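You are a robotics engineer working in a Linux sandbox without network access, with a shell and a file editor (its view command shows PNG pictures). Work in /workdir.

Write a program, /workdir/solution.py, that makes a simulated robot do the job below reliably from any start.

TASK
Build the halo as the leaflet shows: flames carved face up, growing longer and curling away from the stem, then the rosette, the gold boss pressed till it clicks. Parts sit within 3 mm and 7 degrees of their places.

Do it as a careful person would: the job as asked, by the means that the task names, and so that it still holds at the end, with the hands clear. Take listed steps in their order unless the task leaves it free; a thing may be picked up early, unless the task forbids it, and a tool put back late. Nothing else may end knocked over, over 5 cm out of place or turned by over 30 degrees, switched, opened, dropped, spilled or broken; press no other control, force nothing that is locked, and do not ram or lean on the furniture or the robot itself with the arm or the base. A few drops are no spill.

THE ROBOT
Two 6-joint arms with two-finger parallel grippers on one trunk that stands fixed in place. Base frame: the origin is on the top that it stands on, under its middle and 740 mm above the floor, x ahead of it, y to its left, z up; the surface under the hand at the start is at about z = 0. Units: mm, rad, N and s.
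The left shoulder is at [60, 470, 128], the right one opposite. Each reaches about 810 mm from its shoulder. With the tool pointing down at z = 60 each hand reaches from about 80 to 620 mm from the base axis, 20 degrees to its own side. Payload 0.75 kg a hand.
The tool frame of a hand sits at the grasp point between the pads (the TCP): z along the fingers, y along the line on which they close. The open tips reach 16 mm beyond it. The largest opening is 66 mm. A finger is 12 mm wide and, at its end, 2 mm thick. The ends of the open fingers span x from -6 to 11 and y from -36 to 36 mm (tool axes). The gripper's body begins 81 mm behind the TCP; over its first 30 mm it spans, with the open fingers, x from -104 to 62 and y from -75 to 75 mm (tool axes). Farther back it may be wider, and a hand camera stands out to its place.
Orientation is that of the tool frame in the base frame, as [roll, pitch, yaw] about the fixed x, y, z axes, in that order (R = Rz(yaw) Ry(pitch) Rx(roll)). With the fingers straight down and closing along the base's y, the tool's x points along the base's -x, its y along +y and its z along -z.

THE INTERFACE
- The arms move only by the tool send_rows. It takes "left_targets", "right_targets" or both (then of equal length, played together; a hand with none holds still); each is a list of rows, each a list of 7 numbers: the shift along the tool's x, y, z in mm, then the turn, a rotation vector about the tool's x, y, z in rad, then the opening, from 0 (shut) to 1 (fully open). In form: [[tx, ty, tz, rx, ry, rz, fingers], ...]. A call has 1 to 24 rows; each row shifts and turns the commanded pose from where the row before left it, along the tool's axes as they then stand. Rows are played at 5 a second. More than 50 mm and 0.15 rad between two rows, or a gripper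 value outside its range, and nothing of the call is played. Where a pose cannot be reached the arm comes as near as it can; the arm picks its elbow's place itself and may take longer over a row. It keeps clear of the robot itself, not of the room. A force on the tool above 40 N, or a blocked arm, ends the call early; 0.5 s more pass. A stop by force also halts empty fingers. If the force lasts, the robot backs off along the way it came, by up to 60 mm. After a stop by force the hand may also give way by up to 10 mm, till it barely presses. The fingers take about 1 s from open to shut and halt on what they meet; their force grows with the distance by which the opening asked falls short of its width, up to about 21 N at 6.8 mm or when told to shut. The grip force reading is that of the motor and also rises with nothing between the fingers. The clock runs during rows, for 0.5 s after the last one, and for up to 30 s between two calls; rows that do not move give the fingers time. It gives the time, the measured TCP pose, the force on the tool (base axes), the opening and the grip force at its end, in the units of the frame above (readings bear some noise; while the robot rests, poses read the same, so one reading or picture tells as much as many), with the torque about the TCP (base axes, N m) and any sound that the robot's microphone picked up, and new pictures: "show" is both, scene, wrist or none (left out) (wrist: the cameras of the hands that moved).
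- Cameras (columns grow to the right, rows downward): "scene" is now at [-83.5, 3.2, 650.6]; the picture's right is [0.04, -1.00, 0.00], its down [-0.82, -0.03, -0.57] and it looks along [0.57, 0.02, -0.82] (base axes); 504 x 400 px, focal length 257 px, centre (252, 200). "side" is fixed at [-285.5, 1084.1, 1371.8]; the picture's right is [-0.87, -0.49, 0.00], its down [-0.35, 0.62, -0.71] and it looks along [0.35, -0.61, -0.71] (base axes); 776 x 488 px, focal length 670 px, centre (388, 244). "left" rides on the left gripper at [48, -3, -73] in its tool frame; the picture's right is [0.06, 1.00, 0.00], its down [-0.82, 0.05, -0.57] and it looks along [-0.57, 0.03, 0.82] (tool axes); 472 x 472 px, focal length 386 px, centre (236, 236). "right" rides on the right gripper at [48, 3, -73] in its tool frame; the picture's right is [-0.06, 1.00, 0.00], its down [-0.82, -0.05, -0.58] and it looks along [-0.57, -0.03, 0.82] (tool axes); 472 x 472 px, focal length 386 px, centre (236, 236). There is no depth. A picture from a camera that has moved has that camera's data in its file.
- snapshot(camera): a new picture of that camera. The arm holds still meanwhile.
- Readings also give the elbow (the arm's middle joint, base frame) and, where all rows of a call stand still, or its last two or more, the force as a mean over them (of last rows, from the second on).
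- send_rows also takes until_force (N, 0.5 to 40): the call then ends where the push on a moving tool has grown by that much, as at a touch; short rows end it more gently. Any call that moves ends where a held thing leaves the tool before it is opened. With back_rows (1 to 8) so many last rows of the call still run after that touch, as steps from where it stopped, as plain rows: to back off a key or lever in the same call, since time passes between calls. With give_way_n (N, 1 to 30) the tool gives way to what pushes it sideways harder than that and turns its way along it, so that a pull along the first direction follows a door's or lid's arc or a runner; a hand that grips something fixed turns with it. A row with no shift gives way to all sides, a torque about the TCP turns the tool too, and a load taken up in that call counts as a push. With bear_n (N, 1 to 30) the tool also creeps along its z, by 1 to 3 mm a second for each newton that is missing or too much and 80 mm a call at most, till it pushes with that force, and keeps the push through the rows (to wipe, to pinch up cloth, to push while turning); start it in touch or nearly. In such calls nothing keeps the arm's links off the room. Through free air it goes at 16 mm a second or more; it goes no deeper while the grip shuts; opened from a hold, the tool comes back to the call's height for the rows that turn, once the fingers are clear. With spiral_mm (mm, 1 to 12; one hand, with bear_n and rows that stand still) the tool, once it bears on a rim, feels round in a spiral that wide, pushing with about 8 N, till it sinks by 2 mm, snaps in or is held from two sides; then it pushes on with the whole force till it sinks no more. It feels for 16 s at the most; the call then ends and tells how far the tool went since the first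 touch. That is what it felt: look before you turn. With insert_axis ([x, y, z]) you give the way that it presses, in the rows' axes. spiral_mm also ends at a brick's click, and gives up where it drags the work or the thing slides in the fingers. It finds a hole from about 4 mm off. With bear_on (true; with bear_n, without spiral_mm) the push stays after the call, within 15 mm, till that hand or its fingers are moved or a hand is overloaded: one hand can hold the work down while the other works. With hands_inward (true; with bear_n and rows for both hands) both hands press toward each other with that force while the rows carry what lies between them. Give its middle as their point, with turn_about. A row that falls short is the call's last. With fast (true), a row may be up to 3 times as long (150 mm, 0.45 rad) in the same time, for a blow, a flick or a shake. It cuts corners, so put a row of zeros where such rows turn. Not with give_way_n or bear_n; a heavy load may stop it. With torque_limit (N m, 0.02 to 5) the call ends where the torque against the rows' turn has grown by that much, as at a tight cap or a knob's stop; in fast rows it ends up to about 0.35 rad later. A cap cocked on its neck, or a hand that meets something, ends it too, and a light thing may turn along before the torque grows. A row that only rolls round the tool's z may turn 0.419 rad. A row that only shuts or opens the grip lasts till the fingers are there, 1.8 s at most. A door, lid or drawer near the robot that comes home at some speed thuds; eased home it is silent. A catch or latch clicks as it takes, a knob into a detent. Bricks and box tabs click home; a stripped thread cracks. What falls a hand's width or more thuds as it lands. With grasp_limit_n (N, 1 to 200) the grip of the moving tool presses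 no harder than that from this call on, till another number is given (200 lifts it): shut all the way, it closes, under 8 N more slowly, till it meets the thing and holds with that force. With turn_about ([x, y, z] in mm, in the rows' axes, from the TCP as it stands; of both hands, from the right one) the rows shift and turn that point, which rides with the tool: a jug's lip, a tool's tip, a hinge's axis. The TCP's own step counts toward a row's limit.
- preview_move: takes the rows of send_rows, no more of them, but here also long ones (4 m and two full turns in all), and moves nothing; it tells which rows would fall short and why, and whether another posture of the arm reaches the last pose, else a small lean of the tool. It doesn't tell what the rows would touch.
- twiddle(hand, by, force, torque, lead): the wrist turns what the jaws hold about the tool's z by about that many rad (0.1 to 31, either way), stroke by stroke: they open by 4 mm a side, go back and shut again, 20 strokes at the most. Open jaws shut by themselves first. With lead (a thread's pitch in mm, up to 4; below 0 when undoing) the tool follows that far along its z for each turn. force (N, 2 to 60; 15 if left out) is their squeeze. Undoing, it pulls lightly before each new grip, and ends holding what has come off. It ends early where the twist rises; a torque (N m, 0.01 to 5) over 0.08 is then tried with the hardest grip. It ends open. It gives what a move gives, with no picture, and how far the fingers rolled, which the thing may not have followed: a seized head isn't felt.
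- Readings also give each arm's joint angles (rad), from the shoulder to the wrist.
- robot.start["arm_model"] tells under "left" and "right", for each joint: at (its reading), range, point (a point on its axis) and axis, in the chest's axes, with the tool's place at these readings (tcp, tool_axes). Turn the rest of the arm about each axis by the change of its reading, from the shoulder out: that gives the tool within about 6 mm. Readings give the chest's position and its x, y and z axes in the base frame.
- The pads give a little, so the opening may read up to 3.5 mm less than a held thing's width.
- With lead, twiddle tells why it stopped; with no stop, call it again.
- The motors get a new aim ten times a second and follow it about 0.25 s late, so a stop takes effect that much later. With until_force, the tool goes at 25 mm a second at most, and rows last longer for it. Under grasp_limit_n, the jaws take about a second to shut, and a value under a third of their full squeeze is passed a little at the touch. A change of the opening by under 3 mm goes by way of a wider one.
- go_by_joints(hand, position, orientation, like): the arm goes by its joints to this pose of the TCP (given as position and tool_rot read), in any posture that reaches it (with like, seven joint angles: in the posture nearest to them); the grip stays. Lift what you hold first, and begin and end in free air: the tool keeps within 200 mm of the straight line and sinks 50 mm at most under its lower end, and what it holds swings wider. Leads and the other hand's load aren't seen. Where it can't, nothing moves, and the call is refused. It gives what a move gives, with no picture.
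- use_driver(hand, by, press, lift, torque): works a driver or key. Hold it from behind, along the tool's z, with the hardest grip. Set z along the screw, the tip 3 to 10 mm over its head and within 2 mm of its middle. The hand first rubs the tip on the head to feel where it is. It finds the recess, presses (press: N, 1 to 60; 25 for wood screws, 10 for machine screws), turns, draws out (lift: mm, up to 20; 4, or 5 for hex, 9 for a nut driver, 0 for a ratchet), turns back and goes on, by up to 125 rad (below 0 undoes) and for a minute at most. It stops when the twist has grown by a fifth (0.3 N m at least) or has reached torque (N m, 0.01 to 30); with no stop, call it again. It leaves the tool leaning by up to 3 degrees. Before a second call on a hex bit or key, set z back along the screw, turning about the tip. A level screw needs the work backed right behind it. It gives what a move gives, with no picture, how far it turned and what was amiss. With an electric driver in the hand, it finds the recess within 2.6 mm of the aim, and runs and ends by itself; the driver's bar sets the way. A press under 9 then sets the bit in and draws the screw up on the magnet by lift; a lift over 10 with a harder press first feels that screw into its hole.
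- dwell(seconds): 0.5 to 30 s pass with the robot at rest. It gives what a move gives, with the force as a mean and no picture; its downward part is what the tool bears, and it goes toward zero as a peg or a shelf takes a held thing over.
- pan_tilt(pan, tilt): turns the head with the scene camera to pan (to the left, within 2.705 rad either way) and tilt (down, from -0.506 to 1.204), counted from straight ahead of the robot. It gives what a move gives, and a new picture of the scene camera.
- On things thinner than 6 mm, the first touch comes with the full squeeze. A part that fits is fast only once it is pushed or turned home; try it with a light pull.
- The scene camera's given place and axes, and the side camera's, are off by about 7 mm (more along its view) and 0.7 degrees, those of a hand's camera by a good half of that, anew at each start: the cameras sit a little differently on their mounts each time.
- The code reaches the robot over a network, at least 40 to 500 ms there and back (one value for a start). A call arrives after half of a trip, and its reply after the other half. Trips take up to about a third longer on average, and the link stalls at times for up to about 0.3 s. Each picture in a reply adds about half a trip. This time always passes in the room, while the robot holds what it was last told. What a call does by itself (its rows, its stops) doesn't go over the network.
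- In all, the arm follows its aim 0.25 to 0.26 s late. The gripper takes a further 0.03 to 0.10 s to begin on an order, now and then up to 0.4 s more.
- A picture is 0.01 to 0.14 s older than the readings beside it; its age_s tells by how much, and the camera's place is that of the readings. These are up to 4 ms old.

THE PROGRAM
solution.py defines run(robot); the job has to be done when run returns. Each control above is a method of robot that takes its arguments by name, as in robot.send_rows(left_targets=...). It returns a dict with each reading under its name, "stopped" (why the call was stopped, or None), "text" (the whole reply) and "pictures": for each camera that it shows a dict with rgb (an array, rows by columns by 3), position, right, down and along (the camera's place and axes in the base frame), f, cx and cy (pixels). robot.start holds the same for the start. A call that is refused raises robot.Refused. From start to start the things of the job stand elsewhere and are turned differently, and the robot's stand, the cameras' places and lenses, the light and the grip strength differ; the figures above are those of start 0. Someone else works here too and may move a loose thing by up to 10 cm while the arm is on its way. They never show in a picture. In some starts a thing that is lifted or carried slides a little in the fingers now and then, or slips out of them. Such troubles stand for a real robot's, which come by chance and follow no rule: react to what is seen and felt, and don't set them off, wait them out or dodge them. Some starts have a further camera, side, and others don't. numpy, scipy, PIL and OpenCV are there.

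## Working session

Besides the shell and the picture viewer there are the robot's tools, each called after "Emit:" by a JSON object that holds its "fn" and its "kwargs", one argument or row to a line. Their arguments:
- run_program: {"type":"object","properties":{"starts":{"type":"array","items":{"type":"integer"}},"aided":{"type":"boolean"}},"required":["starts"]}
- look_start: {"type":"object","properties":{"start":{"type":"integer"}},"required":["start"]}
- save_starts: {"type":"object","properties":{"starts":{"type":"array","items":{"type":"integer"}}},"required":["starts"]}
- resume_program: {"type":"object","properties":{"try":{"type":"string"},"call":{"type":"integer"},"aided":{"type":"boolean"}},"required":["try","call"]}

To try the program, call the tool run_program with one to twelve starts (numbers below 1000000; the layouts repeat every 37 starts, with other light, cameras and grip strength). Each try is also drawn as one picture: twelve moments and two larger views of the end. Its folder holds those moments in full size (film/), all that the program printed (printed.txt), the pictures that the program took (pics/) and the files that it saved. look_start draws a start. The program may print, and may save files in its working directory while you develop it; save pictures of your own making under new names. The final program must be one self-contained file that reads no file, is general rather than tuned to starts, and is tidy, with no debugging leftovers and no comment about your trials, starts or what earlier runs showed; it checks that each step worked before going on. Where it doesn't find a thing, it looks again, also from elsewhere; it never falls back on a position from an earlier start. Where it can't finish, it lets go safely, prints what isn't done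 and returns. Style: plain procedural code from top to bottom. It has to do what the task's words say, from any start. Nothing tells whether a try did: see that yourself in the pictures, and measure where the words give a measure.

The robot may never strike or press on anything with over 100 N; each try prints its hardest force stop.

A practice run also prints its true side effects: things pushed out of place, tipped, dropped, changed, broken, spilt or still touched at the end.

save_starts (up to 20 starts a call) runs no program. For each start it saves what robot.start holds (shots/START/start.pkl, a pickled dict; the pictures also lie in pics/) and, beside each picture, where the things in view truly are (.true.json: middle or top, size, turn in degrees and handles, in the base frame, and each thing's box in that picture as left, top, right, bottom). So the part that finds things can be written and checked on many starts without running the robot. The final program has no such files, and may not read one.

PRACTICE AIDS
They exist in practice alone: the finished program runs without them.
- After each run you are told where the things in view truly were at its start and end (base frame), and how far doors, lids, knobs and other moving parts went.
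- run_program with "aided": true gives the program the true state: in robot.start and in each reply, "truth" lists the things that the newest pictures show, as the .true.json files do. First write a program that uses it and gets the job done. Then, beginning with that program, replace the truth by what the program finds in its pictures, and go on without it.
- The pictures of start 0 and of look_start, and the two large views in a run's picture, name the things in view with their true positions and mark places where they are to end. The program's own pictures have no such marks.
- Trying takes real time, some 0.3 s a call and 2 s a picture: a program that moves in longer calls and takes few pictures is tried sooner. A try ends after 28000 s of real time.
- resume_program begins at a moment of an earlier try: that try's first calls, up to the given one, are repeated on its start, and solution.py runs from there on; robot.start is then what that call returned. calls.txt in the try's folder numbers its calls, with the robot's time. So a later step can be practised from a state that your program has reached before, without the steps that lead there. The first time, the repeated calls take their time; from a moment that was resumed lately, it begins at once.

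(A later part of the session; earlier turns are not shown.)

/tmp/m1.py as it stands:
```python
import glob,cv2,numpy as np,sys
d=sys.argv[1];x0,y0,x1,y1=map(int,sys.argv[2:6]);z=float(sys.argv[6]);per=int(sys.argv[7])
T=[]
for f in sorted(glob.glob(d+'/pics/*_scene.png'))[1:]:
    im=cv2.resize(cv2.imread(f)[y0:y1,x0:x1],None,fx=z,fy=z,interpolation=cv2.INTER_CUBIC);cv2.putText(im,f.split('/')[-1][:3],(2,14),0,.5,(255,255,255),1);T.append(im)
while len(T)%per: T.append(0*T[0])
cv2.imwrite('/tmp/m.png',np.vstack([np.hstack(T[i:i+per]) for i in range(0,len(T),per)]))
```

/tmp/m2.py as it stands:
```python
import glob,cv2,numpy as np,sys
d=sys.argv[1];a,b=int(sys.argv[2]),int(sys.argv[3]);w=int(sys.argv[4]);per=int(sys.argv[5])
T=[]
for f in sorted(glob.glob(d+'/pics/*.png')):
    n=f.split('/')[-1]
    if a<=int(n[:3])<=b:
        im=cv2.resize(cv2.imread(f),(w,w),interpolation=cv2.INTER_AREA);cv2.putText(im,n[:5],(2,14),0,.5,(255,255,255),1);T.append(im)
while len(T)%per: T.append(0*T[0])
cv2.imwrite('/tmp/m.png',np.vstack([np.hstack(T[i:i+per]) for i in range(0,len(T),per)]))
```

Emit:
{"fn": "run_program", "kwargs": {
  "starts": [324,325,326,327,328,329,330,331,332,333,334,335]
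}}

```text
start 324: the program ran to its end; ended at 1451 s after 441 calls; force stops 0; side effects: none; picture: runs/053_start324/film.png
truly, at the start (base frame, mm): halo disc middle [295.0, 1.0, 19.0], turned -96.0 degrees; crown flame middle [279.0, -342.0, 8.0], turned 96.0 degrees; left long flame middle [242.0, 168.0, 8.0], turned -42.0 degrees; right long flame middle [457.0, -348.0, 8.0], turned -163.0 degrees; left medium flame middle [425.0, 255.0, 8.0], turned -105.0 degrees; right medium flame middle [161.0, 341.0, 8.0], turned 50.0 degrees; left short flame middle [298.0, -160.0, 8.0], turned -166.0 degrees; right short flame middle [334.0, 129.0, 8.0], turned 174.0 degrees; left tiny flame middle [450.0, 152.0, 8.0], turned 10.0 degrees; right tiny flame middle [436.0, -139.0, 8.0], turned -98.0 degrees; lotus rosette middle [207.0, -178.0, 7.0], turned -52.0 degrees; gold boss middle [456.0, 13.0, 9.0], turned 177.0 degrees; halo leaflet middle [601.0, -3.0, 133.0], turned -90.0 degrees
truly, at the end (base frame, mm): halo disc middle [174.0, -8.0, 19.0], turned -70.0 degrees; crown flame middle [291.0, 34.0, 8.0], turned 20.0 degrees; left long flame middle [253.0, 74.0, 8.0], turned 56.0 degrees; right long flame middle [288.0, -21.0, 8.0], turned -17.0 degrees; left medium flame middle [198.0, 86.0, 8.0], turned 92.0 degrees; right medium flame middle [253.0, -66.0, 8.0], turned -52.0 degrees; left short flame middle [150.0, 64.0, 8.0], turned 128.0 degrees; right short flame middle [203.0, -80.0, 8.0], turned -87.0 degrees; left tiny flame middle [127.0, 22.0, 8.0], turned 164.0 degrees; right tiny flame middle [158.0, -62.0, 8.0], turned -123.0 degrees; lotus rosette middle [199.0, 0.0, 23.0], turned -24.0 degrees; gold boss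 middle [199.0, 1.0, 38.0], turned 102.0 degrees; bud finial middle [240.0, 450.0, 21.0], turned -90.0 degrees; lantern roof middle [365.0, 545.0, 32.0], turned -90.0 degrees; battery candle middle [240.0, 650.0, 31.0], turned -90.0 degrees; lantern base middle [335.0, 790.0, 20.0], turned -90.0 degrees
The right short flame did not go in and is laid down again.
The right short flame did not go in and is laid down again.
The halo is built and the boss has clicked.

start 325: the program ran to its end; ended at 1091 s after 341 calls; force stops 0; side effects: none; picture: runs/053_start325/film.png
truly, at the start (base frame, mm): halo disc middle [299.0, -54.0, 19.0], turned 94.0 degrees; crown flame middle [417.0, -284.0, 8.0], turned 82.0 degrees; left long flame middle [222.0, 146.0, 8.0], turned 138.0 degrees; right long flame middle [84.0, -81.0, 8.0], turned 109.0 degrees; left medium flame middle [480.0, 289.0, 8.0], turned 81.0 degrees; right medium flame middle [400.0, 388.0, 8.0], turned 93.0 degrees; left short flame middle [285.0, -226.0, 8.0], turned 152.0 degrees; right short flame middle [122.0, 144.0, 8.0], turned 64.0 degrees; left tiny flame middle [346.0, 117.0, 8.0], turned 92.0 degrees; right tiny flame middle [188.0, -234.0, 8.0], turned -61.0 degrees; lotus rosette middle [433.0, -179.0, 7.0], turned 62.0 degrees; gold boss middle [428.0, 61.0, 9.0], turned -179.0 degrees; lantern roof middle [365.0, 545.0, 32.0], turned -90.0 degrees; bud finial middle [240.0, 450.0, 21.0], turned -90.0 degrees; battery candle middle [240.0, 650.0, 31.0], turned -90.0 degrees; lantern base middle [335.0, 790.0, 20.0], turned -90.0 degrees
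truly, at the end (base frame, mm): halo disc middle [219.0, -11.0, 19.0], turned 72.0 degrees; crown flame middle [101.0, 27.0, 8.0], turned 162.0 degrees; left long flame middle [106.0, -28.0, 8.0], turned -162.0 degrees; right long flame middle [137.0, 69.0, 8.0], turned 126.0 degrees; left medium flame middle [143.0, -71.0, 8.0], turned -125.0 degrees; right medium flame middle [192.0, 83.0, 8.0], turned 90.0 degrees; left short flame middle [193.0, -83.0, 8.0], turned -89.0 degrees; right short flame middle [240.0, 63.0, 8.0], turned 54.0 degrees; left tiny flame middle [237.0, -64.0, 8.0], turned -54.0 degrees; right tiny flame middle [265.0, 21.0, 8.0], turned 18.0 degrees; lotus rosette middle [194.0, -3.0, 23.0], turned 118.0 degrees; gold boss middle [194.0, -3.0, 38.0], turned 154.0 degrees; bud finial middle [240.0, 450.0, 21.0], turned -90.0 degrees; lantern roof middle [365.0, 545.0, 32.0], turned -90.0 degrees; battery candle middle [240.0, 650.0, 31.0], turned -90.0 degrees; lantern base middle [335.0, 790.0, 20.0], turned -90.0 degrees
The halo is built and the boss has clicked.

start 326: the program ran to its end; ended at 1330 s after 385 calls; force stops 0; side effects: none; picture: runs/053_start326/film.png
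truly, at the start (base frame, mm): halo disc middle [221.0, -49.0, 19.0], turned -77.0 degrees; crown flame middle [346.0, -435.0, 8.0], turned -27.0 degrees; left long flame middle [276.0, 296.0, 8.0], turned -107.0 degrees; right long flame middle [333.0, -258.0, 8.0], turned -68.0 degrees; left medium flame middle [233.0, 82.0, 8.0], turned 180.0 degrees; right medium flame middle [355.0, 150.0, 8.0], turned 32.0 degrees; left short flame middle [208.0, -196.0, 8.0], turned -95.0 degrees; right short flame middle [58.0, 197.0, 8.0], turned -42.0 degrees; left tiny flame middle [433.0, 14.0, 8.0], turned 30.0 degrees; right tiny flame middle [394.0, -137.0, 8.0], turned -125.0 degrees; lotus rosette middle [428.0, -294.0, 7.0], turned 90.0 degrees; gold boss middle [183.0, 138.0, 9.0], turned -7.0 degrees; halo leaflet middle [619.0, -6.0, 133.0], turned -89.0 degrees
truly, at the end (base frame, mm): halo disc middle [187.0, -9.0, 19.0], turned -72.0 degrees; crown flame middle [306.0, 28.0, 8.0], turned 17.0 degrees; left long flame middle [269.0, 70.0, 8.0], turned 53.0 degrees; right long flame middle [300.0, -27.0, 8.0], turned -19.0 degrees; left medium flame middle [214.0, 84.0, 8.0], turned 90.0 degrees; right medium flame middle [263.0, -70.0, 8.0], turned -55.0 degrees; left short flame middle [166.0, 64.0, 8.0], turned 126.0 degrees; right short flame middle [213.0, -82.0, 8.0], turned -90.0 degrees; left tiny flame middle [141.0, 23.0, 8.0], turned 162.0 degrees; right tiny flame middle [169.0, -63.0, 8.0], turned -125.0 degrees; lotus rosette middle [212.0, -2.0, 23.0], turned 153.0 degrees; gold boss middle [212.0, -2.0, 38.0], turned -18.0 degrees; bud finial middle [240.0, 450.0, 21.0], turned -90.0 degrees; lantern roof middle [365.0, 545.0, 32.0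], turned -90.0 degrees; battery candle middle [240.0, 650.0, 31.0], turned -90.0 degrees; lantern base middle [335.0, 790.0, 20.0], turned -90.0 degrees
The halo is built and the boss has clicked.

start 327: the program ran to its end; ended at 1391 s after 449 calls; force stops 0; side effects: none; picture: runs/053_start327/film.png
truly, at the start (base frame, mm): halo disc middle [218.0, -30.0, 19.0], turned -146.0 degrees; crown flame middle [278.0, -466.0, 8.0], turned -70.0 degrees; left long flame middle [417.0, 77.0, 8.0], turned -36.0 degrees; right long flame middle [583.0, -322.0, 8.0], turned -127.0 degrees; left medium flame middle [323.0, 402.0, 8.0], turned 17.0 degrees; right medium flame middle [337.0, 203.0, 8.0], turned 159.0 degrees; left short flame middle [273.0, -333.0, 8.0], turned -149.0 degrees; right short flame middle [281.0, 125.0, 8.0], turned -167.0 degrees; left tiny flame middle [435.0, 264.0, 8.0], turned -18.0 degrees; right tiny flame middle [300.0, -239.0, 8.0], turned -7.0 degrees; lotus rosette middle [371.0, -492.0, 7.0], turned 164.0 degrees; gold boss middle [356.0, 304.0, 9.0], turned -90.0 degrees; lantern roof middle [365.0, 545.0, 32.0], turned -90.0 degrees; bud finial middle [240.0, 450.0, 21.0], turned -90.0 degrees; battery candle middle [240.0, 650.0, 31.0], turned -90.0 degrees; lantern base middle [335.0, 790.0, 20.0], turned -90.0 degrees
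truly, at the end (base frame, mm): halo disc middle [229.0, -8.0, 19.0], turned 73.0 degrees; crown flame middle [110.0, 29.0, 8.0], turned 162.0 degrees; left long flame middle [116.0, -26.0, 8.0], turned -162.0 degrees; right long flame middle [146.0, 71.0, 8.0], turned 126.0 degrees; left medium flame middle [153.0, -70.0, 8.0], turned -125.0 degrees; right medium flame middle [201.0, 85.0, 8.0], turned 91.0 degrees; left short flame middle [204.0, -81.0, 8.0], turned -89.0 degrees; right short flame middle [249.0, 66.0, 8.0], turned 55.0 degrees; left tiny flame middle [248.0, -61.0, 8.0], turned -53.0 degrees; right tiny flame middle [274.0, 25.0, 8.0], turned 19.0 degrees; lotus rosette middle [204.0, -1.0, 23.0], turned -107.0 degrees; gold boss middle [204.0, -1.0, 38.0], turned -134.0 degrees; bud finial middle [240.0, 450.0, 21.0], turned -90.0 degrees; lantern roof middle [365.0, 545.0, 32.0], turned -90.0 degrees; battery candle middle [240.0, 650.0, 31.0], turned -90.0 degrees; lantern base middle [335.0, 790.0, 20.0], turned -90.0 degrees
The crown flame did not go in and is laid down again.
The left short flame did not go in and is laid down again.
The right short flame has slipped out of the fingers.
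The halo is built and the boss has clicked.

start 328: the program ran to its end; ended at 1339 s after 386 calls; force stops 0; side effects: none; picture: runs/053_start328/film.png
truly, at the start (base frame, mm): halo disc middle [176.0, 41.0, 19.0], turned 162.0 degrees; crown flame middle [251.0, -396.0, 8.0], turned -47.0 degrees; left long flame middle [448.0, 248.0, 8.0], turned -139.0 degrees; right long flame middle [402.0, -196.0, 8.0], turned 3.0 degrees; left medium flame middle [439.0, -3.0, 8.0], turned -125.0 degrees; right medium flame middle [349.0, 14.0, 8.0], turned 174.0 degrees; left short flame middle [111.0, -197.0, 8.0], turned -55.0 degrees; right short flame middle [329.0, 238.0, 8.0], turned -43.0 degrees; left tiny flame middle [470.0, 380.0, 8.0], turned -85.0 degrees; right tiny flame middle [449.0, -94.0, 8.0], turned 9.0 degrees; lotus rosette middle [424.0, -380.0, 7.0], turned 52.0 degrees; gold boss middle [228.0, 342.0, 9.0], turned -54.0 degrees; halo leaflet middle [619.0, -10.0, 133.0], turned -90.0 degrees
truly, at the end (base frame, mm): halo disc middle [198.0, -14.0, 19.0], turned -38.0 degrees; crown flame middle [275.0, 83.0, 8.0], turned 51.0 degrees; left long flame middle [222.0, 98.0, 8.0], turned 87.0 degrees; right long flame middle [301.0, 35.0, 8.0], turned 15.0 degrees; left medium flame middle [168.0, 79.0, 8.0], turned 124.0 degrees; right medium flame middle [295.0, -22.0, 8.0], turned -21.0 degrees; left short flame middle [139.0, 36.0, 8.0], turned 160.0 degrees; right short flame middle [259.0, -60.0, 8.0], turned -57.0 degrees; left tiny flame middle [142.0, -12.0, 8.0], turned -164.0 degrees; right tiny flame middle [212.0, -68.0, 8.0], turned -92.0 degrees; lotus rosette middle [214.0, 7.0, 23.0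], turned 97.0 degrees; gold boss middle [214.0, 7.0, 38.0], turned -92.0 degrees; bud finial middle [240.0, 450.0, 21.0], turned -90.0 degrees; lantern roof middle [365.0, 545.0, 32.0], turned -90.0 degrees; battery candle middle [240.0, 650.0, 31.0], turned -90.0 degrees; lantern base middle [335.0, 790.0, 20.0], turned -90.0 degrees
The halo is built and the boss has clicked.

start 329: the program ran to its end; ended at 1286 s after 387 calls; force stops 0; side effects: none; picture: runs/053_start329/film.png
truly, at the start (base frame, mm): halo disc middle [324.0, -31.0, 19.0], turned -136.0 degrees; crown flame middle [328.0, -398.0, 8.0], turned 168.0 degrees; left long flame middle [391.0, 160.0, 8.0], turned 86.0 degrees; right long flame middle [153.0, -226.0, 8.0], turned -137.0 degrees; left medium flame middle [437.0, 334.0, 8.0], turned 41.0 degrees; right medium flame middle [196.0, 254.0, 8.0], turned -125.0 degrees; left short flame middle [287.0, -203.0, 8.0], turned -16.0 degrees; right short flame middle [97.0, 26.0, 8.0], turned -151.0 degrees; left tiny flame middle [248.0, 148.0, 8.0], turned 128.0 degrees; right tiny flame middle [460.0, -352.0, 8.0], turned 105.0 degrees; lotus rosette middle [407.0, -200.0, 7.0], turned -58.0 degrees; gold boss middle [329.0, 271.0, 9.0], turned -80.0 degrees; lantern roof middle [365.0, 545.0, 32.0], turned -90.0 degrees; bud finial middle [240.0, 450.0, 21.0], turned -90.0 degrees; battery candle middle [240.0, 650.0, 31.0], turned -90.0 degrees; lantern base middle [335.0, 790.0, 20.0], turned -90.0 degrees
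truly, at the end (base frame, mm): halo disc middle [206.0, 29.0, 19.0], turned -179.0 degrees; crown flame middle [208.0, -95.0, 8.0], turned -89.0 degrees; left long flame middle [258.0, -73.0, 8.0], turned -53.0 degrees; right long flame middle [157.0, -74.0, 8.0], turned -125.0 degrees; left medium flame middle [288.0, -24.0, 8.0], turned -17.0 degrees; right medium flame middle [126.0, -26.0, 8.0], turned -162.0 degrees; left short flame middle [283.0, 28.0, 8.0], turned 19.0 degrees; right short flame middle [130.0, 26.0, 8.0], turned 162.0 degrees; left tiny flame middle [251.0, 64.0, 8.0], turned 56.0 degrees; right tiny flame middle [161.0, 63.0, 8.0], turned 126.0 degrees; lotus rosette middle [207.0, 3.0, 23.0], turned -44.0 degrees; gold boss middle [207.0, 3.0, 38.0], turned -121.0 degrees; bud finial middle [240.0, 450.0, 21.0], turned -90.0 degrees; lantern roof middle [365.0, 545.0, 32.0], turned -90.0 degrees; battery candle middle [240.0, 650.0, 31.0], turned -90.0 degrees; lantern base middle [335.0, 790.0, 20.0], turned -90.0 degrees
The halo is built and the boss has clicked.

start 330: the program ran to its end; ended at 1281 s after 369 calls; force stops 0; side effects: none; picture: runs/053_start330/film.png
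truly, at the start (base frame, mm): halo disc middle [224.0, -45.0, 19.0], turned -105.0 degrees; crown flame middle [117.0, -320.0, 8.0], turned 85.0 degrees; left long flame middle [372.0, 121.0, 8.0], turned 159.0 degrees; right long flame middle [241.0, -349.0, 8.0], turned 155.0 degrees; left medium flame middle [149.0, 180.0, 8.0], turned -132.0 degrees; right medium flame middle [250.0, 118.0, 8.0], turned 87.0 degrees; left short flame middle [382.0, -256.0, 8.0], turned 91.0 degrees; right short flame middle [368.0, 231.0, 8.0], turned -91.0 degrees; left tiny flame middle [381.0, -16.0, 8.0], turned 101.0 degrees; right tiny flame middle [176.0, -230.0, 8.0], turned -167.0 degrees; lotus rosette middle [351.0, -469.0, 7.0], turned 60.0 degrees; gold boss middle [405.0, -127.0, 9.0], turned -13.0 degrees; lantern roof middle [315.0, 495.0, 32.0], turned -90.0 degrees; bud finial middle [190.0, 400.0, 21.0], turned -90.0 degrees; lantern leaflet middle [568.0, 740.0, 133.0], turned -90.0 degrees; lantern base middle [285.0, 740.0, 20.0], turned -90.0 degrees
truly, at the end (base frame, mm): halo disc middle [213.0, -20.0, 19.0], turned 38.0 degrees; crown flame middle [136.0, 77.0, 8.0], turned 128.0 degrees; left long flame middle [110.0, 29.0, 8.0], turned 165.0 degrees; right long flame middle [190.0, 91.0, 8.0], turned 92.0 degrees; left medium flame middle [116.0, -28.0, 8.0], turned -159.0 degrees; right medium flame middle [243.0, 72.0, 8.0], turned 56.0 degrees; left short flame middle [151.0, -66.0, 8.0], turned -123.0 degrees; right short flame middle [272.0, 29.0, 8.0], turned 20.0 degrees; left tiny flame middle [199.0, -75.0, 8.0], turned -87.0 degrees; right tiny flame middle [269.0, -19.0, 8.0], turned -16.0 degrees; lotus rosette middle [197.0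, 0.0, 23.0], turned 128.0 degrees; gold boss middle [197.0, 0.0, 38.0], turned 20.0 degrees; lantern roof middle [315.0, 495.0, 32.0], turned -90.0 degrees; bud finial middle [190.0, 400.0, 21.0], turned -90.0 degrees; battery candle middle [190.0, 600.0, 31.0], turned -90.0 degrees; lantern base middle [285.0, 740.0, 20.0], turned -90.0 degrees
The disc has slipped out of the fingers.
The halo is built and the boss has clicked.

start 331: the program ran to its end; ended at 4536 s after 1308 calls; force stops 0; side effects: none; picture: runs/053_start331/film.png
truly, at the start (base frame, mm): halo disc middle [133.0, -112.0, 19.0], turned 91.0 degrees; crown flame middle [372.0, -534.0, 8.0], turned -179.0 degrees; left long flame middle [464.0, -4.0, 8.0], turned -162.0 degrees; right long flame middle [325.0, -264.0, 8.0], turned 88.0 degrees; left medium flame middle [222.0, 19.0, 8.0], turned -114.0 degrees; right medium flame middle [579.0, 51.0, 8.0], turned 179.0 degrees; left short flame middle [379.0, -358.0, 8.0], turned -176.0 degrees; right short flame middle [366.0, 20.0, 8.0], turned 66.0 degrees; left tiny flame middle [451.0, -86.0, 8.0], turned 130.0 degrees; right tiny flame middle [288.0, -165.0, 8.0], turned -133.0 degrees; lotus rosette middle [131.0, -237.0, 7.0], turned 37.0 degrees; gold boss middle [181.0, 205.0, 9.0], turned 12.0 degrees; lantern base middle [335.0, 590.0, 20.0], turned -90.0 degrees; lantern roof middle [365.0, 345.0, 32.0], turned -90.0 degrees; battery candle middle [240.0, 450.0, 31.0], turned -90.0 degrees; lantern leaflet middle [618.0, 590.0, 133.0], turned -90.0 degrees
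truly, at the end (base frame, mm): halo disc middle [240.0, 30.0, 29.0], turned 33.0 degrees; crown flame middle [214.0, 304.0, 8.0], turned -43.0 degrees; left long flame middle [95.0, 101.0, 8.0], turned 168.0 degrees; right long flame middle [396.0, 166.0, 8.0], turned -42.0 degrees; left medium flame middle [106.0, 35.0, 8.0], turned -160.0 degrees; right medium flame middle [257.0, 106.0, 8.0], turned 29.0 degrees; left short flame middle [175.0, -8.0, 9.0], turned -128.0 degrees; right short flame middle [363.0, 6.0, 8.0], turned 66.0 degrees; left tiny flame middle [451.0, -86.0, 8.0], turned 130.0 degrees; right tiny flame middle [288.0, -165.0, 8.0], turned -133.0 degrees; lotus rosette middle [131.0, -237.0, 7.0], turned 37.0 degrees; gold boss middle [181.0, 205.0, 9.0], turned 12.0 degrees; battery candle middle [240.0, 450.0, 31.0], turned -90.0 degrees; lantern roof middle [365.0, 345.0, 32.0], turned -90.0 degrees; lantern base middle [335.0, 590.0, 20.0], turned -90.0 degrees; bud finial middle [240.0, 250.0, 21.0], turned -90.0 degrees
The crown flame did not go in and is laid down again.
The right short flame did not go in and is laid down again.
The right short flame did not go in and is laid down again.
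The right short flame did not go in and is laid down again.
The right short flame did not go in and is laid down again.
The right short flame did not go in and is laid down again.
The right short flame did not go in and is laid down again.
The right short flame did not go in and is laid down again.
The right short flame did not go in and is laid down again.
The crown flame did not go in and is laid down again.
The crown flame did not go in and is laid down again.
The crown flame did not go in and is laid down again.
The crown flame did not go in and is laid down again.
The crown flame did not go in and is laid down again.
The crown flame did not go in and is laid down again.
The crown flame did not go in and is laid down again.
The crown flame did not go in and is laid down again.
The crown flame did not go in and is laid down again.
Not done: crown flame, left long flame, right long flame, left medium flame, right medium flame, left short flame, right short flame, left tiny flame, right tiny flame, rosette, boss

start 332: the program ran to its end; ended at 1340 s after 416 calls; force stops 0; side effects: none; picture: runs/053_start332/film.png
truly, at the start (base frame, mm): halo disc middle [277.0, 6.0, 19.0], turned 69.0 degrees; crown flame middle [132.0, -202.0, 8.0], turned -105.0 degrees; left long flame middle [356.0, 170.0, 8.0], turned 92.0 degrees; right long flame middle [447.0, 14.0, 8.0], turned 39.0 degrees; left medium flame middle [261.0, 332.0, 8.0], turned -81.0 degrees; right medium flame middle [185.0, 202.0, 8.0], turned -128.0 degrees; left short flame middle [237.0, -323.0, 8.0], turned 170.0 degrees; right short flame middle [344.0, 298.0, 8.0], turned -45.0 degrees; left tiny flame middle [455.0, 214.0, 8.0], turned 142.0 degrees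; right tiny flame middle [486.0, -321.0, 8.0], turned -159.0 degrees; lotus rosette middle [330.0, -175.0, 7.0], turned 130.0 degrees; gold boss middle [579.0, 263.0, 9.0], turned 163.0 degrees; halo leaflet middle [619.0, -10.0, 133.0], turned -90.0 degrees
truly, at the end (base frame, mm): halo disc middle [175.0, -15.0, 19.0], turned -77.0 degrees; crown flame middle [296.0, 13.0, 8.0], turned 14.0 degrees; left long flame middle [263.0, 58.0, 8.0], turned 49.0 degrees; right long flame middle [287.0, -41.0, 8.0], turned -23.0 degrees; left medium flame middle [210.0, 76.0, 8.0], turned 85.0 degrees; right medium flame middle [247.0, -81.0, 8.0], turned -59.0 degrees; left short flame middle [160.0, 60.0, 8.0], turned 121.0 degrees; right short flame middle [195.0, -89.0, 8.0], turned -94.0 degrees; left tiny flame middle [132.0, 21.0, 8.0], turned 157.0 degrees; right tiny flame middle [153.0, -66.0, 8.0], turned -130.0 degrees; lotus rosette middle [201.0, -9.0, 23.0], turned 147.0 degrees; gold boss middle [201.0, -9.0, 38.0], turned 83.0 degrees; bud finial middle [240.0, 450.0, 21.0], turned -90.0 degrees; lantern roof middle [365.0, 545.0, 32.0], turned -90.0 degrees; battery candle middle [240.0, 650.0, 31.0], turned -90.0 degrees; lantern base middle [335.0, 790.0, 20.0], turned -90.0 degrees
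The halo is built and the boss has clicked.

start 333: the program ran to its end; ended at 1332 s after 369 calls; force stops 0; side effects: none; picture: runs/053_start333/film.png
truly, at the start (base frame, mm): halo disc middle [376.0, -36.0, 19.0], turned -89.0 degrees; crown flame middle [186.0, -173.0, 8.0], turned -125.0 degrees; left long flame middle [385.0, 131.0, 8.0], turned 155.0 degrees; right long flame middle [543.0, -360.0, 8.0], turned -121.0 degrees; left medium flame middle [147.0, 108.0, 8.0], turned 78.0 degrees; right medium flame middle [210.0, 351.0, 8.0], turned -70.0 degrees; left short flame middle [346.0, -247.0, 8.0], turned 21.0 degrees; right short flame middle [413.0, 258.0, 8.0], turned 99.0 degrees; left tiny flame middle [228.0, 92.0, 8.0], turned -72.0 degrees; right tiny flame middle [357.0, -359.0, 8.0], turned 19.0 degrees; lotus rosette middle [232.0, -43.0, 7.0], turned 48.0 degrees; gold boss middle [439.0, 322.0, 9.0], turned -112.0 degrees; halo leaflet middle [616.0, 0.0, 133.0], turned -91.0 degrees
truly, at the end (base frame, mm): halo disc middle [178.0, -12.0, 19.0], turned -75.0 degrees; crown flame middle [298.0, 21.0, 8.0], turned 16.0 degrees; left long flame middle [263.0, 64.0, 8.0], turned 52.0 degrees; right long flame middle [291.0, -33.0, 8.0], turned -20.0 degrees; left medium flame middle [209.0, 81.0, 8.0], turned 88.0 degrees; right medium flame middle [252.0, -75.0, 8.0], turned -57.0 degrees; left short flame middle [160.0, 63.0, 8.0], turned 123.0 degrees; right short flame middle [201.0, -85.0, 8.0], turned -93.0 degrees; left tiny flame middle [134.0, 23.0, 8.0], turned 158.0 degrees; right tiny flame middle [158.0, -64.0, 8.0], turned -129.0 degrees; lotus rosette middle [203.0, -5.0, 23.0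], turned 151.0 degrees; gold boss middle [203.0, -5.0, 38.0], turned -163.0 degrees; bud finial middle [240.0, 450.0, 21.0], turned -90.0 degrees; lantern roof middle [365.0, 545.0, 32.0], turned -90.0 degrees; battery candle middle [240.0, 650.0, 31.0], turned -90.0 degrees; lantern base middle [335.0, 790.0, 20.0], turned -90.0 degrees
The disc has slipped out of the fingers.
The halo is built and the boss has clicked.

start 334: the program ran to its end; ended at 1136 s after 351 calls; force stops 0; side effects: none; picture: runs/053_start334/film.png
truly, at the start (base frame, mm): halo disc middle [319.0, -10.0, 19.0], turned -90.0 degrees; crown flame middle [157.0, -110.0, 8.0], turned 72.0 degrees; left long flame middle [455.0, 149.0, 8.0], turned 94.0 degrees; right long flame middle [351.0, -167.0, 8.0], turned 50.0 degrees; left medium flame middle [136.0, 5.0, 8.0], turned -163.0 degrees; right medium flame middle [449.0, 342.0, 8.0], turned 106.0 degrees; left short flame middle [469.0, -71.0, 8.0], turned 64.0 degrees; right short flame middle [174.0, 129.0, 8.0], turned 9.0 degrees; left tiny flame middle [329.0, 324.0, 8.0], turned 51.0 degrees; right tiny flame middle [277.0, -357.0, 8.0], turned 128.0 degrees; lotus rosette middle [206.0, -233.0, 7.0], turned -157.0 degrees; gold boss middle [375.0, 131.0, 9.0], turned 79.0 degrees; halo leaflet middle [619.0, -10.0, 133.0], turned -90.0 degrees
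truly, at the end (base frame, mm): halo disc middle [225.0, 3.0, 19.0], turned 110.0 degrees; crown flame middle [108.0, -38.0, 8.0], turned -161.0 degrees; left long flame middle [145.0, -79.0, 8.0], turned -125.0 degrees; right long flame middle [111.0, 17.0, 8.0], turned 163.0 degrees; left medium flame middle [201.0, -91.0, 8.0], turned -88.0 degrees; right medium flame middle [147.0, 61.0, 8.0], turned 127.0 degrees; left short flame middle [249.0, -70.0, 8.0], turned -52.0 degrees; right short flame middle [197.0, 75.0, 8.0], turned 92.0 degrees; left tiny flame middle [272.0, -28.0, 8.0], turned -16.0 degrees; right tiny flame middle [242.0, 57.0, 8.0], turned 57.0 degrees; lotus rosette middle [201.0, -5.0, 23.0], turned -115.0 degrees; gold boss middle [201.0, -6.0, 38.0], turned 61.0 degrees; bud finial middle [240.0, 450.0, 21.0], turned -90.0 degrees; lantern roof middle [365.0, 545.0, 32.0], turned -90.0 degrees; battery candle middle [240.0, 650.0, 31.0], turned -90.0 degrees; lantern base middle [335.0, 790.0, 20.0], turned -90.0 degrees
The halo is built and the boss has clicked.

start 335: the program ran to its end; ended at 1302 s after 388 calls; force stops 0; side effects: none; picture: runs/053_start335/film.png
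truly, at the start (base frame, mm): halo disc middle [320.0, -10.0, 19.0], turned -85.0 degrees; crown flame middle [106.0, -60.0, 8.0], turned 179.0 degrees; left long flame middle [405.0, 261.0, 8.0], turned 172.0 degrees; right long flame middle [472.0, 8.0, 8.0], turned 69.0 degrees; left medium flame middle [220.0, 316.0, 8.0], turned 9.0 degrees; right medium flame middle [218.0, 228.0, 8.0], turned 138.0 degrees; left short flame middle [395.0, -211.0, 8.0], turned 66.0 degrees; right short flame middle [406.0, 125.0, 8.0], turned 106.0 degrees; left tiny flame middle [510.0, 355.0, 8.0], turned 43.0 degrees; right tiny flame middle [353.0, -134.0, 8.0], turned -78.0 degrees; lotus rosette middle [156.0, -250.0, 7.0], turned 150.0 degrees; gold boss middle [183.0, 84.0, 9.0], turned -152.0 degrees; halo leaflet middle [619.0, -10.0, 133.0], turned -90.0 degrees
truly, at the end (base frame, mm): halo disc middle [177.0, -16.0, 19.0], turned -70.0 degrees; crown flame middle [294.0, 27.0, 8.0], turned 20.0 degrees; left long flame middle [256.0, 67.0, 8.0], turned 56.0 degrees; right long flame middle [291.0, -28.0, 8.0], turned -16.0 degrees; left medium flame middle [200.0, 79.0, 8.0], turned 92.0 degrees; right medium flame middle [256.0, -73.0, 8.0], turned -52.0 degrees; left short flame middle [153.0, 57.0, 8.0], turned 129.0 degrees; right short flame middle [206.0, -87.0, 8.0], turned -88.0 degrees; left tiny flame middle [130.0, 14.0, 8.0], turned 165.0 degrees; right tiny flame middle [161.0, -70.0, 8.0], turned -123.0 degrees; lotus rosette middle [202.0, -7.0, 23.0], turned 155.0 degrees; gold boss middle [202.0, -7.0, 38.0], turned 141.0 degrees; bud finial middle [240.0, 450.0, 21.0], turned -90.0 degrees; lantern roof middle [365.0, 545.0, 32.0],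 turned -90.0 degrees; battery candle middle [240.0, 650.0, 31.0], turned -90.0 degrees; lantern base middle [335.0, 790.0, 20.0], turned -90.0 degrees
The right medium flame did not go in and is laid down again.
The halo is built and the boss has clicked.
```

```bash
cd /workdir; ls runs/053_start331/pics/*scene.png | wc -l; sed -i 's/\[1:\]:/[int(sys.argv[8]) if len(sys.argv)>8 else 1:int(sys.argv[9]) if len(sys.argv)>9 else None]:/' /tmp/m1.py; python3 /tmp/m1.py runs/053_start331 170 130 340 280 1.2 6 8 38
```

```text
78
```

View /tmp/m.png

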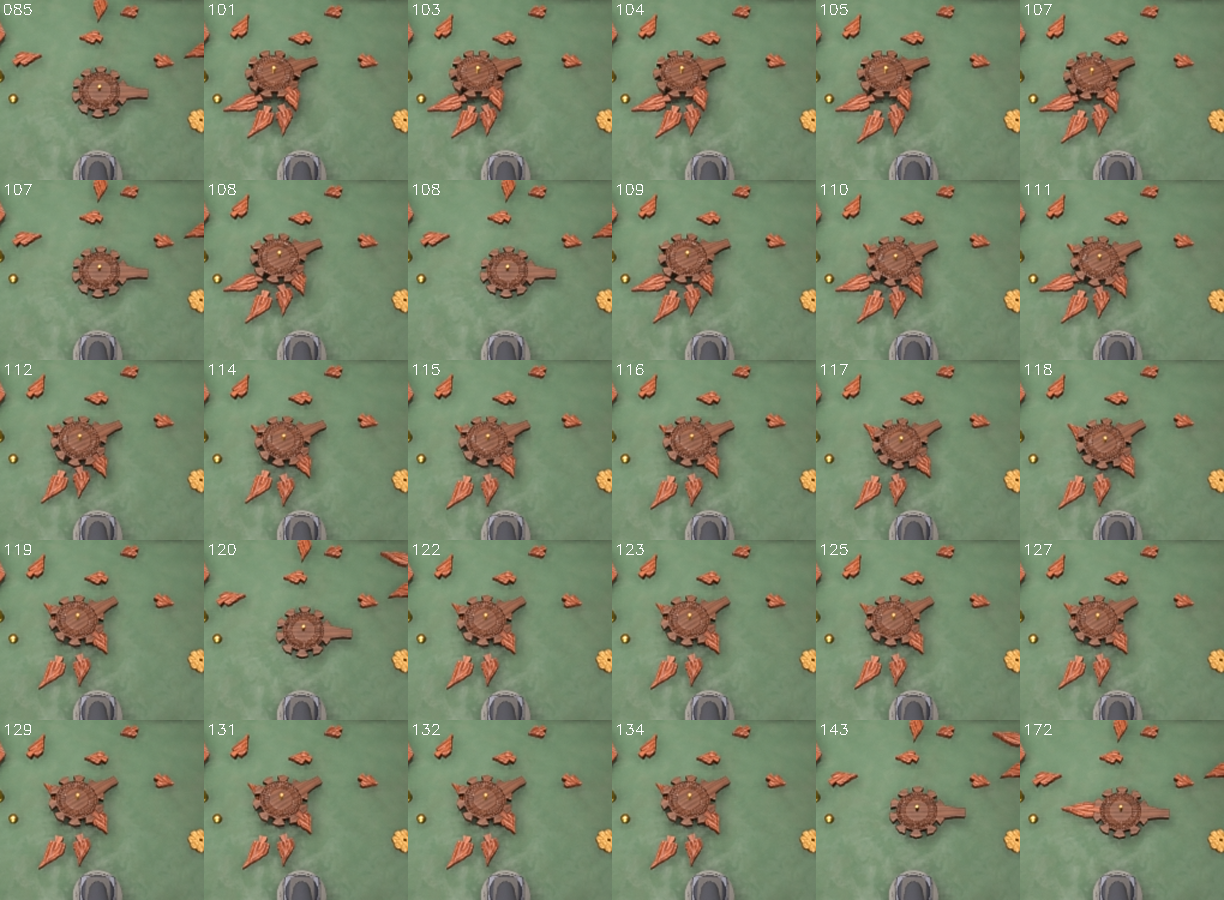

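```bash
cd /workdir && sed -i "s|sorted(glob.glob(d+'/pics/\*_scene.png'))|sorted(glob.glob(d+'/pics/*_scene.png'),key=lambda f:int(f.split('/')[-1].split('_')[0]))|; s|f.split('/')\[-1\]\[:3\]|f.split('/')[-1].split('_')[0]|" /tmp/m1.py; sed -i "s|int(n\[:3\])|int(n.split('_')[0])|" /tmp/m2.py; python3 /tmp/m1.py runs/053_start331 170 130 340 280 1.2 6 14 32
```

```text
(no output)
```

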